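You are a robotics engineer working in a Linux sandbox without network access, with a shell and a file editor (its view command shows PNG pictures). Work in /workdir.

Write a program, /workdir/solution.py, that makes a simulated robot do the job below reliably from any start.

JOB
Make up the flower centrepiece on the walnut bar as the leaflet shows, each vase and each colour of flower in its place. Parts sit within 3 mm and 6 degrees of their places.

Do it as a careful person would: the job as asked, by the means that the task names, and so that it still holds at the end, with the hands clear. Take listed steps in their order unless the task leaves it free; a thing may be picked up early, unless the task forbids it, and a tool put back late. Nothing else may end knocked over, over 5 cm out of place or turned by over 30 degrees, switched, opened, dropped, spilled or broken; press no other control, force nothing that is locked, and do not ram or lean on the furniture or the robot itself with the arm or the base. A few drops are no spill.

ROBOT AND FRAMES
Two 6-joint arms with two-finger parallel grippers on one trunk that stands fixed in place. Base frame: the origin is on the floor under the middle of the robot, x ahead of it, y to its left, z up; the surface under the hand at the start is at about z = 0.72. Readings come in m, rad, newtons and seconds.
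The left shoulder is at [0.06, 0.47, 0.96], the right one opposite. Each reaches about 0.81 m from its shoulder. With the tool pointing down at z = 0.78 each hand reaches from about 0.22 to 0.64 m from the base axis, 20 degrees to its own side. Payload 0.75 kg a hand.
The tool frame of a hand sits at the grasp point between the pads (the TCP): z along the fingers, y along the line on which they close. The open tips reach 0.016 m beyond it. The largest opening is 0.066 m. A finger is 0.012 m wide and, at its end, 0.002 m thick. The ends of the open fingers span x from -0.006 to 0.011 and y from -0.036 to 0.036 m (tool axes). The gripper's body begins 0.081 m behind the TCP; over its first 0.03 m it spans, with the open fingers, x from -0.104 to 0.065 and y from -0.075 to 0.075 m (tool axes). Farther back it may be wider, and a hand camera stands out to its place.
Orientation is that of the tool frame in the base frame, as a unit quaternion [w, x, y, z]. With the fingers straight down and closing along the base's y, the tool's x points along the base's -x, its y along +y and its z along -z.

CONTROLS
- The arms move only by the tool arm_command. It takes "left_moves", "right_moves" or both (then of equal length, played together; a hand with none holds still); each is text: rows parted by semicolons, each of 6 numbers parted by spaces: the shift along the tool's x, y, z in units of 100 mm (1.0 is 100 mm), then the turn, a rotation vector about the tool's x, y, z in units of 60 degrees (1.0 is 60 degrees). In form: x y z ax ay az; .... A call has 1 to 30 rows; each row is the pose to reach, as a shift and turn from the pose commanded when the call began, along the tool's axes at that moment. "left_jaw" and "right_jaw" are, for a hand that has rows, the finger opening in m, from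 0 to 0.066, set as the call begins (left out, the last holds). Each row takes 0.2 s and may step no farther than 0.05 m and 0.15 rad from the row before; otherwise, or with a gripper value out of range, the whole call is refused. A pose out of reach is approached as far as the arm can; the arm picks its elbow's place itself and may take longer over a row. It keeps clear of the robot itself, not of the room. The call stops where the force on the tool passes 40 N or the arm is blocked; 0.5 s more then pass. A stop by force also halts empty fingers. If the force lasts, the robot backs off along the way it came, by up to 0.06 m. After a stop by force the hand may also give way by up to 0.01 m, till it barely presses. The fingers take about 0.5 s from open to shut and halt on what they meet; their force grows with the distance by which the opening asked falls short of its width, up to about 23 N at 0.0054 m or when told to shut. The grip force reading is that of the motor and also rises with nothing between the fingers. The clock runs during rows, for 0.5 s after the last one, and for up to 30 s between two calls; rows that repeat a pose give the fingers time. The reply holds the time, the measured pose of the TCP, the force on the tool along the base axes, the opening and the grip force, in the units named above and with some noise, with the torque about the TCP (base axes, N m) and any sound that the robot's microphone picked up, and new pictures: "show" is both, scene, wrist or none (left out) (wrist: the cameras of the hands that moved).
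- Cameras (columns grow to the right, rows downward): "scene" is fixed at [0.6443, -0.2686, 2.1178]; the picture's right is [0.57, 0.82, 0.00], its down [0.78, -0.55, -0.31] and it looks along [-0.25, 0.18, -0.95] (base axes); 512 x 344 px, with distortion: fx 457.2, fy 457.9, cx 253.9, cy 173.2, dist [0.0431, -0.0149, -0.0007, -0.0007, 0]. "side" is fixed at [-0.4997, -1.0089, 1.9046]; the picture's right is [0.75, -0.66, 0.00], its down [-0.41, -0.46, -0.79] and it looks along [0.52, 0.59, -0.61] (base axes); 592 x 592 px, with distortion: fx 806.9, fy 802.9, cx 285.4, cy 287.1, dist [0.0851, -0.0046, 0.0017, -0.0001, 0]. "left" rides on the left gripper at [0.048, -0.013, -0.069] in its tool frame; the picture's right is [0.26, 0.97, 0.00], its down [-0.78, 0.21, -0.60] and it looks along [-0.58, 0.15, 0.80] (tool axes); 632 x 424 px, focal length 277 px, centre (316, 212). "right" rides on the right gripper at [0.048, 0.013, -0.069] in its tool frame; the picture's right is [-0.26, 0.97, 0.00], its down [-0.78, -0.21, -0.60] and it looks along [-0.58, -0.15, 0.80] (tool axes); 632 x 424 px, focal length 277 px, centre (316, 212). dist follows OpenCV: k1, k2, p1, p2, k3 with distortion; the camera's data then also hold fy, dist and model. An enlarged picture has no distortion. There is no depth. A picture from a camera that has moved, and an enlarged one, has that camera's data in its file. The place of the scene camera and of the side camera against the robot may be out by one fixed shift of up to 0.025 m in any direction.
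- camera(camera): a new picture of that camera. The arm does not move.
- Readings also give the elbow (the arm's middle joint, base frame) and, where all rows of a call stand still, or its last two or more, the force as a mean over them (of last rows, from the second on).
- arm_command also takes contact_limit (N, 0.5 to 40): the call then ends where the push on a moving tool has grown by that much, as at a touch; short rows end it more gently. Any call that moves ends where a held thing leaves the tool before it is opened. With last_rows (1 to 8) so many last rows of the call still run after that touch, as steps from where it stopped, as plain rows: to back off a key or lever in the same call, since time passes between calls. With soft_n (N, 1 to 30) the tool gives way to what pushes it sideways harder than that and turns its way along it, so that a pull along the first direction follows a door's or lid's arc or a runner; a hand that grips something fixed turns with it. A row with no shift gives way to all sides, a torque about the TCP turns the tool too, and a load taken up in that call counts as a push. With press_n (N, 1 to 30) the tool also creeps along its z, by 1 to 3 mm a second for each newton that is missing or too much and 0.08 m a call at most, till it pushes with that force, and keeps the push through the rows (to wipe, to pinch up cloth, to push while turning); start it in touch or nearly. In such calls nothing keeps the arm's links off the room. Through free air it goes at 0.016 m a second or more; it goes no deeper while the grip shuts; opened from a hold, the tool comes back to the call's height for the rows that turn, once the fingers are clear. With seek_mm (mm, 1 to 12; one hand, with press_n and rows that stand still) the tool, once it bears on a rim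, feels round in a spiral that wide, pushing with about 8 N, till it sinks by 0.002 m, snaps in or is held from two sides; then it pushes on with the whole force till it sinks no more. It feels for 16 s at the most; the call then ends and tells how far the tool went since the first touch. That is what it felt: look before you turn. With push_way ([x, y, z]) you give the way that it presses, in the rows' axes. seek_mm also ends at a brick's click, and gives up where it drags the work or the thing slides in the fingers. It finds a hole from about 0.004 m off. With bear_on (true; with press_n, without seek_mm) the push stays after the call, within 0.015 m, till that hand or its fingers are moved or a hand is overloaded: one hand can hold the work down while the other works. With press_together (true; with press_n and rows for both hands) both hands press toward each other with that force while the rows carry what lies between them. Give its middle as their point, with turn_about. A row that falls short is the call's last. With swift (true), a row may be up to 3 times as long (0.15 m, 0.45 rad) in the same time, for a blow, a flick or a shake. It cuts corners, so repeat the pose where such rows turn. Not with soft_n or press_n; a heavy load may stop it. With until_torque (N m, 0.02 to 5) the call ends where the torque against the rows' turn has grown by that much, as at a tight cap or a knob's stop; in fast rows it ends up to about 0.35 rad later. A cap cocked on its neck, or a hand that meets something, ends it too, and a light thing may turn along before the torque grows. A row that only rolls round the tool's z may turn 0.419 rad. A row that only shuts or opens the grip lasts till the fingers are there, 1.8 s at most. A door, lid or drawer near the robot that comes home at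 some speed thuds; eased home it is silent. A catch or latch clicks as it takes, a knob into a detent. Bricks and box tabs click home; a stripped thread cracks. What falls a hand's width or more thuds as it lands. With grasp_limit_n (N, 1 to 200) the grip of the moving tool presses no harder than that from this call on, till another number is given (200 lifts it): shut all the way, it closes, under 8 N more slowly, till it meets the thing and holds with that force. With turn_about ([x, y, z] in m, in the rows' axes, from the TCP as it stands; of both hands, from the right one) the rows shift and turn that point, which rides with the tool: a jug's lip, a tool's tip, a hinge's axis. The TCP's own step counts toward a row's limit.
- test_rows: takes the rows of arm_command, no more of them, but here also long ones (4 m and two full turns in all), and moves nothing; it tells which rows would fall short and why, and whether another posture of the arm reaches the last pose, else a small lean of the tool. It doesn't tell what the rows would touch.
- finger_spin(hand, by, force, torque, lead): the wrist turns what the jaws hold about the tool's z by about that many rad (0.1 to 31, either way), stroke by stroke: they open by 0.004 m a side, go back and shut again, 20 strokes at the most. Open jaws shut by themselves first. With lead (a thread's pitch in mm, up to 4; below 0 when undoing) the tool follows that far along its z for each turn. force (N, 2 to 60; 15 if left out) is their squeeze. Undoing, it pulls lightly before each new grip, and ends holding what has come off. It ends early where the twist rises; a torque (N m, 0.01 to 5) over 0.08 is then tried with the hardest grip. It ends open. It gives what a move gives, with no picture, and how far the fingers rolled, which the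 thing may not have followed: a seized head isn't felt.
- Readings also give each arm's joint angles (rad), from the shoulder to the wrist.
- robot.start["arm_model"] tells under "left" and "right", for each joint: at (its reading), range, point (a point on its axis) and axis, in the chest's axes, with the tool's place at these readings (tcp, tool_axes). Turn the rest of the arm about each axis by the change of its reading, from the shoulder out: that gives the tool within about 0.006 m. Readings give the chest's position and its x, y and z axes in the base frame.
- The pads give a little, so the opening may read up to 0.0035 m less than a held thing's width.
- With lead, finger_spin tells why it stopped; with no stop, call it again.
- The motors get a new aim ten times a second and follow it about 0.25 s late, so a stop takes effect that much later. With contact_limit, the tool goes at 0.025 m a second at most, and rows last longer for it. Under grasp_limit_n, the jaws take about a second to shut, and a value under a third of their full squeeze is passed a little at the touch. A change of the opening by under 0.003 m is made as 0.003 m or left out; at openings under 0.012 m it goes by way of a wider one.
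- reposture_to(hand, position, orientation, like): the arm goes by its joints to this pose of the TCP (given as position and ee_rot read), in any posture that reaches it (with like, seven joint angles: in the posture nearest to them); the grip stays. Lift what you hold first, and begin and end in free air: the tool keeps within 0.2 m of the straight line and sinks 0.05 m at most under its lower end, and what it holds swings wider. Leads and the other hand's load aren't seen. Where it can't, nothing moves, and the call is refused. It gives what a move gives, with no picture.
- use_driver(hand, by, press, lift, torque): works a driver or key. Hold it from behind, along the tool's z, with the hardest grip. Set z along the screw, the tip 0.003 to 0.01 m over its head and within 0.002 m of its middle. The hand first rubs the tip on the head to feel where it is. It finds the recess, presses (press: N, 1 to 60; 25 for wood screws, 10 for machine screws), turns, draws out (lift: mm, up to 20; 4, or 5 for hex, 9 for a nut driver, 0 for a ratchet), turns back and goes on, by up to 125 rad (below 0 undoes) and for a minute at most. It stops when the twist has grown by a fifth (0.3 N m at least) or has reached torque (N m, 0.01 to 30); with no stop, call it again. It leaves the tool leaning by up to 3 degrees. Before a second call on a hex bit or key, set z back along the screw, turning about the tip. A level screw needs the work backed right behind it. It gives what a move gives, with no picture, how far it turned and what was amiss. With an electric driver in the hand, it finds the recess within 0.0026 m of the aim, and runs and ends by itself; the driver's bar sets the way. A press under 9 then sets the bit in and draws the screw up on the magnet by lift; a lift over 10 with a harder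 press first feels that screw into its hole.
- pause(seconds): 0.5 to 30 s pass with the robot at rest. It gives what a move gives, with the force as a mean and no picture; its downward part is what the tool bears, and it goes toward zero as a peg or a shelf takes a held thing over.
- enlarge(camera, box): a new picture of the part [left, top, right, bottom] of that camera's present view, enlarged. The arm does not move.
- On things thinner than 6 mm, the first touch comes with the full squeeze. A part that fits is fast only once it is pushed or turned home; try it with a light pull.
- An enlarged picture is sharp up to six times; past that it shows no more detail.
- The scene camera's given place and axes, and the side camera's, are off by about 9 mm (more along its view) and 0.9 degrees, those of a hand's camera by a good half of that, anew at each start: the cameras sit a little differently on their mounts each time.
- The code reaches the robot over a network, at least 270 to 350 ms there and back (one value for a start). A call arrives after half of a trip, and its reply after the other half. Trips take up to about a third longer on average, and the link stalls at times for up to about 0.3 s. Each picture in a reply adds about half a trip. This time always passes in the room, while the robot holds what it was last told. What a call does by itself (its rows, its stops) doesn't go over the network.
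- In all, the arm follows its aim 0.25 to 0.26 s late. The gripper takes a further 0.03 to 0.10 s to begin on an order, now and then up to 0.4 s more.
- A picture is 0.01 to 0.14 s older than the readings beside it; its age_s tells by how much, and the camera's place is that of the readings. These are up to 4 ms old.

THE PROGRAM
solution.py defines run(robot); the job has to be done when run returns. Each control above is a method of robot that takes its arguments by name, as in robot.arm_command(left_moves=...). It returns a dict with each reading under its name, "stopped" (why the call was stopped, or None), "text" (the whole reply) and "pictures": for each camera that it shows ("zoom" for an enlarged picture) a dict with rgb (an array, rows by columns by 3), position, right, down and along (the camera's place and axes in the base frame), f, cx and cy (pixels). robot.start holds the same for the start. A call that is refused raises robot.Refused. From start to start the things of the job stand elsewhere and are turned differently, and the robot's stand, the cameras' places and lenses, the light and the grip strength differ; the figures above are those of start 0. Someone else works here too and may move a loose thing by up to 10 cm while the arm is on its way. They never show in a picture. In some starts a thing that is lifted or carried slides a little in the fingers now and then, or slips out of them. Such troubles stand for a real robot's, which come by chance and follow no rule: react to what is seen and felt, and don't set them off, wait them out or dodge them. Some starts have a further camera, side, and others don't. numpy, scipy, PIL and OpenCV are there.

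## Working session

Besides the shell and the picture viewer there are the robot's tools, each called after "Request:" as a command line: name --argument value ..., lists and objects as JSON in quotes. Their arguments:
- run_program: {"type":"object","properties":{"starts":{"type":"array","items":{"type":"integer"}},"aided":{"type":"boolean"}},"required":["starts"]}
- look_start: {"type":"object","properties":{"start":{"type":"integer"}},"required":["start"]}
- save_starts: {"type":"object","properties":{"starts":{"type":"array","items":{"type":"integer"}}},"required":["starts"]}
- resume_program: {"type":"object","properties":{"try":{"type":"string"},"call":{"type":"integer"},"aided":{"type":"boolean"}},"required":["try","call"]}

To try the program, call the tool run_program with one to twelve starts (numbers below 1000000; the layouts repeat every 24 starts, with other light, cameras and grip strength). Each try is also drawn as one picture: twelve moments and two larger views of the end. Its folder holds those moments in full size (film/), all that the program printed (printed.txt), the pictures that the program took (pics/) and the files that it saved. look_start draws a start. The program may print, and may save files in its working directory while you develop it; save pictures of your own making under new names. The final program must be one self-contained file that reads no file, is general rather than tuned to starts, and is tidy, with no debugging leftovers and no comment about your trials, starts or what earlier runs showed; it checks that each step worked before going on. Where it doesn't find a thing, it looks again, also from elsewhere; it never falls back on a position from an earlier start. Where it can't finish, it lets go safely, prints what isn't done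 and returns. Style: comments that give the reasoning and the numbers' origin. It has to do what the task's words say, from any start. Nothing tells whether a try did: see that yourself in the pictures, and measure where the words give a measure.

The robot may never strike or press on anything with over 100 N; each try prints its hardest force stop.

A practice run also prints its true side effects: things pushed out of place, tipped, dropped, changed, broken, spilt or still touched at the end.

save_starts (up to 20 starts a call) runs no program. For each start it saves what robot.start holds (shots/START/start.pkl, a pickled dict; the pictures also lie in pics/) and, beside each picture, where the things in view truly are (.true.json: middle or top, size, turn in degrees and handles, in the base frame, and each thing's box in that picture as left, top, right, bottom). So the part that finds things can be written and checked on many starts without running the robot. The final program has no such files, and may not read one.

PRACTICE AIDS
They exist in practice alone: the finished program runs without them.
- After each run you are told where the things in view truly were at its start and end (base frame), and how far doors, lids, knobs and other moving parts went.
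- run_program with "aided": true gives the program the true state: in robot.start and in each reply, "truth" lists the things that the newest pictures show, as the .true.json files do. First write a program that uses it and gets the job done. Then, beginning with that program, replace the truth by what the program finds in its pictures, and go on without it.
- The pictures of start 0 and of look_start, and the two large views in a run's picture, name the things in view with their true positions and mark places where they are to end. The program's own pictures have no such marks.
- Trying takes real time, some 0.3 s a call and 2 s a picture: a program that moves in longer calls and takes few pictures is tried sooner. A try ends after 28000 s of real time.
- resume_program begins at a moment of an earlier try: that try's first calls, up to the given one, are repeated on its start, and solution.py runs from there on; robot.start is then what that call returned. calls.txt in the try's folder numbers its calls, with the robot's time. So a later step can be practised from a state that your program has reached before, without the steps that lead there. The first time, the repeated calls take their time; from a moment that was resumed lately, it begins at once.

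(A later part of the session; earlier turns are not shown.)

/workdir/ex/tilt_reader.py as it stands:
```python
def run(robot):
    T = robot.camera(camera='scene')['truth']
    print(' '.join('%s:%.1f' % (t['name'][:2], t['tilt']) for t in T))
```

Request:
resume_program --try "040_start164" --call 1686 --aided true

```text
start 164: the program ran to its end; ended at 3536 s after 1 calls; force stops 0; side effects: none; picture: runs/041_start164/film.png
truly, at the start (base frame, m): walnut bar middle [0.438, -0.023, 0.735], turned -93.0 degrees; short bud vase middle [0.371, 0.274, 0.757], turned -67.0 degrees; chrysanthemum middle [0.352, -0.319, 0.795], turned -94.0 degrees; tall bud vase middle [0.597, 0.356, 0.772], turned -63.0 degrees; chrysanthemum middle [0.405, -0.381, 0.795], turned -94.0 degrees; short bud vase middle [0.469, 0.408, 0.757], turned -73.0 degrees; chrysanthemum middle [0.295, -0.316, 0.795], turned -94.0 degrees; tall bud vase middle [0.568, 0.307, 0.772], turned -78.0 degrees; chrysanthemum middle [0.292, -0.374, 0.795], turned -94.0 degrees; short bud vase middle [0.512, 0.287, 0.757], turned -97.0 degrees; chrysanthemum middle [0.462, -0.385, 0.795], turned -94.0 degrees; tall bud vase middle [0.539, 0.205, 0.772], turned -110.0 degrees; chrysanthemum middle [0.466, -0.327, 0.795], turned -94.0 degrees; short bud vase middle [0.464, 0.216, 0.757], turned -115.0 degrees; chrysanthemum middle [0.349, -0.377, 0.795], turned -94.0 degrees; candle cup middle [0.316, -0.001, 0.737], turned -98.0 degrees
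truly, at the end (base frame, m): walnut bar middle [0.438, -0.023, 0.735], turned -93.0 degrees; short bud vase middle [0.472, 0.13, 0.769], turned -74.0 degrees; chrysanthemum middle [0.468, 0.133, 0.811], turned -174.0 degrees; tall bud vase middle [0.46, -0.129, 0.784], turned 151.0 degrees; chrysanthemum middle [0.465, -0.13, 0.841], turned -75.0 degrees; short bud vase middle [0.458, -0.18, 0.769], turned 57.0 degrees; chrysanthemum middle [0.463, 0.028, 0.811], turned -16.0 degrees; tall bud vase middle [0.47, 0.079, 0.784], turned -151.0 degrees; chrysanthemum middle [0.475, 0.078, 0.841], turned -119.0 degrees; short bud vase middle [0.463, -0.076, 0.769], turned 40.0 degrees; chrysanthemum middle [0.458, -0.076, 0.811], turned -42.0 degrees; tall bud vase middle [0.466, -0.025, 0.784], turned -159.0 degrees; chrysanthemum middle [0.47, -0.023, 0.841], turned -15.0 degrees; short bud vase middle [0.468, 0.028, 0.769], turned -157.0 degrees; chrysanthemum middle [0.454, -0.182, 0.811], turned 171.0 degrees; candle cup middle [0.407, -0.126, 0.749], turned -160.0 degrees
wa:0.0 sh:0.0 ch:3.0 ta:0.0 ch:4.0 sh:0.0 ch:4.0 ta:0.0 ch:4.0 sh:0.0 ch:4.0 ta:0.0 ch:5.0 sh:0.0 ch:4.0 ca:0.0
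```

```bash
cd /workdir && cp final_040.py solution.py
```

```text
(no output)
```

```bash
cd /workdir; cp ex/tilt_reader.py solution.py
```

```text
(no output)
```

Request:
resume_program --try "040_start165" --call 1606 --aided true

```text
start 165: the program ran to its end; ended at 3641 s after 1 calls; force stops 0; side effects: none; picture: runs/042_start165/film.png
truly, at the start (base frame, m): walnut bar middle [0.476, -0.04, 0.735], turned -76.0 degrees; short bud vase middle [0.527, 0.357, 0.757], turned -124.0 degrees; chrysanthemum middle [0.366, -0.312, 0.795], turned -86.0 degrees; tall bud vase middle [0.62, 0.346, 0.772], turned -55.0 degrees; chrysanthemum middle [0.427, -0.366, 0.795], turned -86.0 degrees; short bud vase middle [0.36, 0.346, 0.757], turned -71.0 degrees; chrysanthemum middle [0.309, -0.316, 0.795], turned -86.0 degrees; tall bud vase middle [0.402, 0.242, 0.772], turned -122.0 degrees; chrysanthemum middle [0.313, -0.373, 0.795], turned -86.0 degrees; short bud vase middle [0.459, 0.325, 0.757], turned -55.0 degrees; chrysanthemum middle [0.484, -0.362, 0.795], turned -86.0 degrees; tall bud vase middle [0.511, 0.211, 0.772], turned -88.0 degrees; chrysanthemum middle [0.48, -0.304, 0.795], turned -86.0 degrees; short bud vase middle [0.565, 0.204, 0.757], turned -86.0 degrees; chrysanthemum middle [0.37, -0.37, 0.795], turned -86.0 degrees; candle cup middle [0.305, 0.005, 0.737], turned -104.0 degrees
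truly, at the end (base frame, m): walnut bar middle [0.476, -0.04, 0.735], turned -76.0 degrees; short bud vase middle [0.465, 0.118, 0.769], turned 165.0 degrees; chrysanthemum middle [0.461, 0.119, 0.811], turned 165.0 degrees; tall bud vase middle [0.503, -0.032, 0.784], turned -37.0 degrees; chrysanthemum middle [0.533, -0.133, 0.841], turned -59.0 degrees; short bud vase middle [0.542, -0.184, 0.769], turned 135.0 degrees; chrysanthemum middle [0.512, -0.082, 0.811], turned 10.0 degrees; tall bud vase middle [0.477, 0.067, 0.784], turned -104.0 degrees; chrysanthemum middle [0.482, 0.069, 0.841], turned -122.0 degrees; short bud vase middle [0.49, 0.017, 0.769], turned -106.0 degrees; chrysanthemum middle [0.485, 0.016, 0.811], turned -170.0 degrees; tall bud vase middle [0.529, -0.134, 0.784], turned 147.0 degrees; chrysanthemum middle [0.508, -0.032, 0.841], turned 6.0 degrees; short bud vase middle [0.516, -0.084, 0.769], turned 151.0 degrees; chrysanthemum middle [0.538, -0.188, 0.811], turned -89.0 degrees; candle cup middle [0.426, 0.054, 0.749], turned -38.0 degrees
wa:0.0 sh:0.0 ch:3.0 ta:0.0 ch:2.0 sh:0.0 ch:3.0 ta:0.0 ch:4.0 sh:0.0 ch:3.0 ta:0.0 ch:2.0 sh:0.0 ch:5.0 ca:0.0
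```

```bash
cd /workdir && cp final_040.py solution.py && cmp solution.py runs/040_start162/solution.py && echo "solution.py is the validated build"; python3 ex/lint.py; grep -n "truth\|open(\|DBG\|note(\|pickle" solution.py | head; sed -n 1,34p solution.py
```

```text
solution.py is the validated build
unused local ranking row 1617
unused local ranking row 1619
undefined set()
no docstring: []
long []
blank runs []
"""Make up the flower centrepiece on the walnut bar.

The leaflet's steps, in order: three tall vases, four short vases, three candle cups, three
tealights, then the red, the yellow and the white flowers.

The sockets leave half a millimetre of play, far less than the error of the arms' readings, so
the program first calibrates both arms and all cameras on the bar, whose shape is known.  Parts
are found by the scene camera, measured again by the hand that takes them, and watched from the
side by the other hand while they go in.  What one hand cannot both take and place goes to the
other by way of the table or, a flower, in the air.  Each part is measured once it has been let
go, and the whole work again at the end; what sits badly is set anew, what has fallen is sought.

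Everything is measured in the same way: a model's outline is pulled onto the edges in pictures,
and the share of its points that then lie within a pixel of an edge tells whether the thing is
there.  That share is 0.8 to 1 for a thing in plain view, and about a half by chance.

The file runs from the bottom up: arms, pictures, things, calibration, the view from above,
planning, moving about, taking and placing, and last the job.  Lengths are in metres and angles
in radians, unless degrees are named.  Sockets count from 0 here, and from 1 in what is printed.
"""
import collections
import copy
import itertools

import cv2
import numpy as np
from scipy.linalg import block_diag
from scipy.spatial.transform import Rotation

UP = np.array([0.0, 0.0, 1.0])
TABLE = 0.72  # the calibration ties the world frame to the table top at this height


class Setback(Exception):
```

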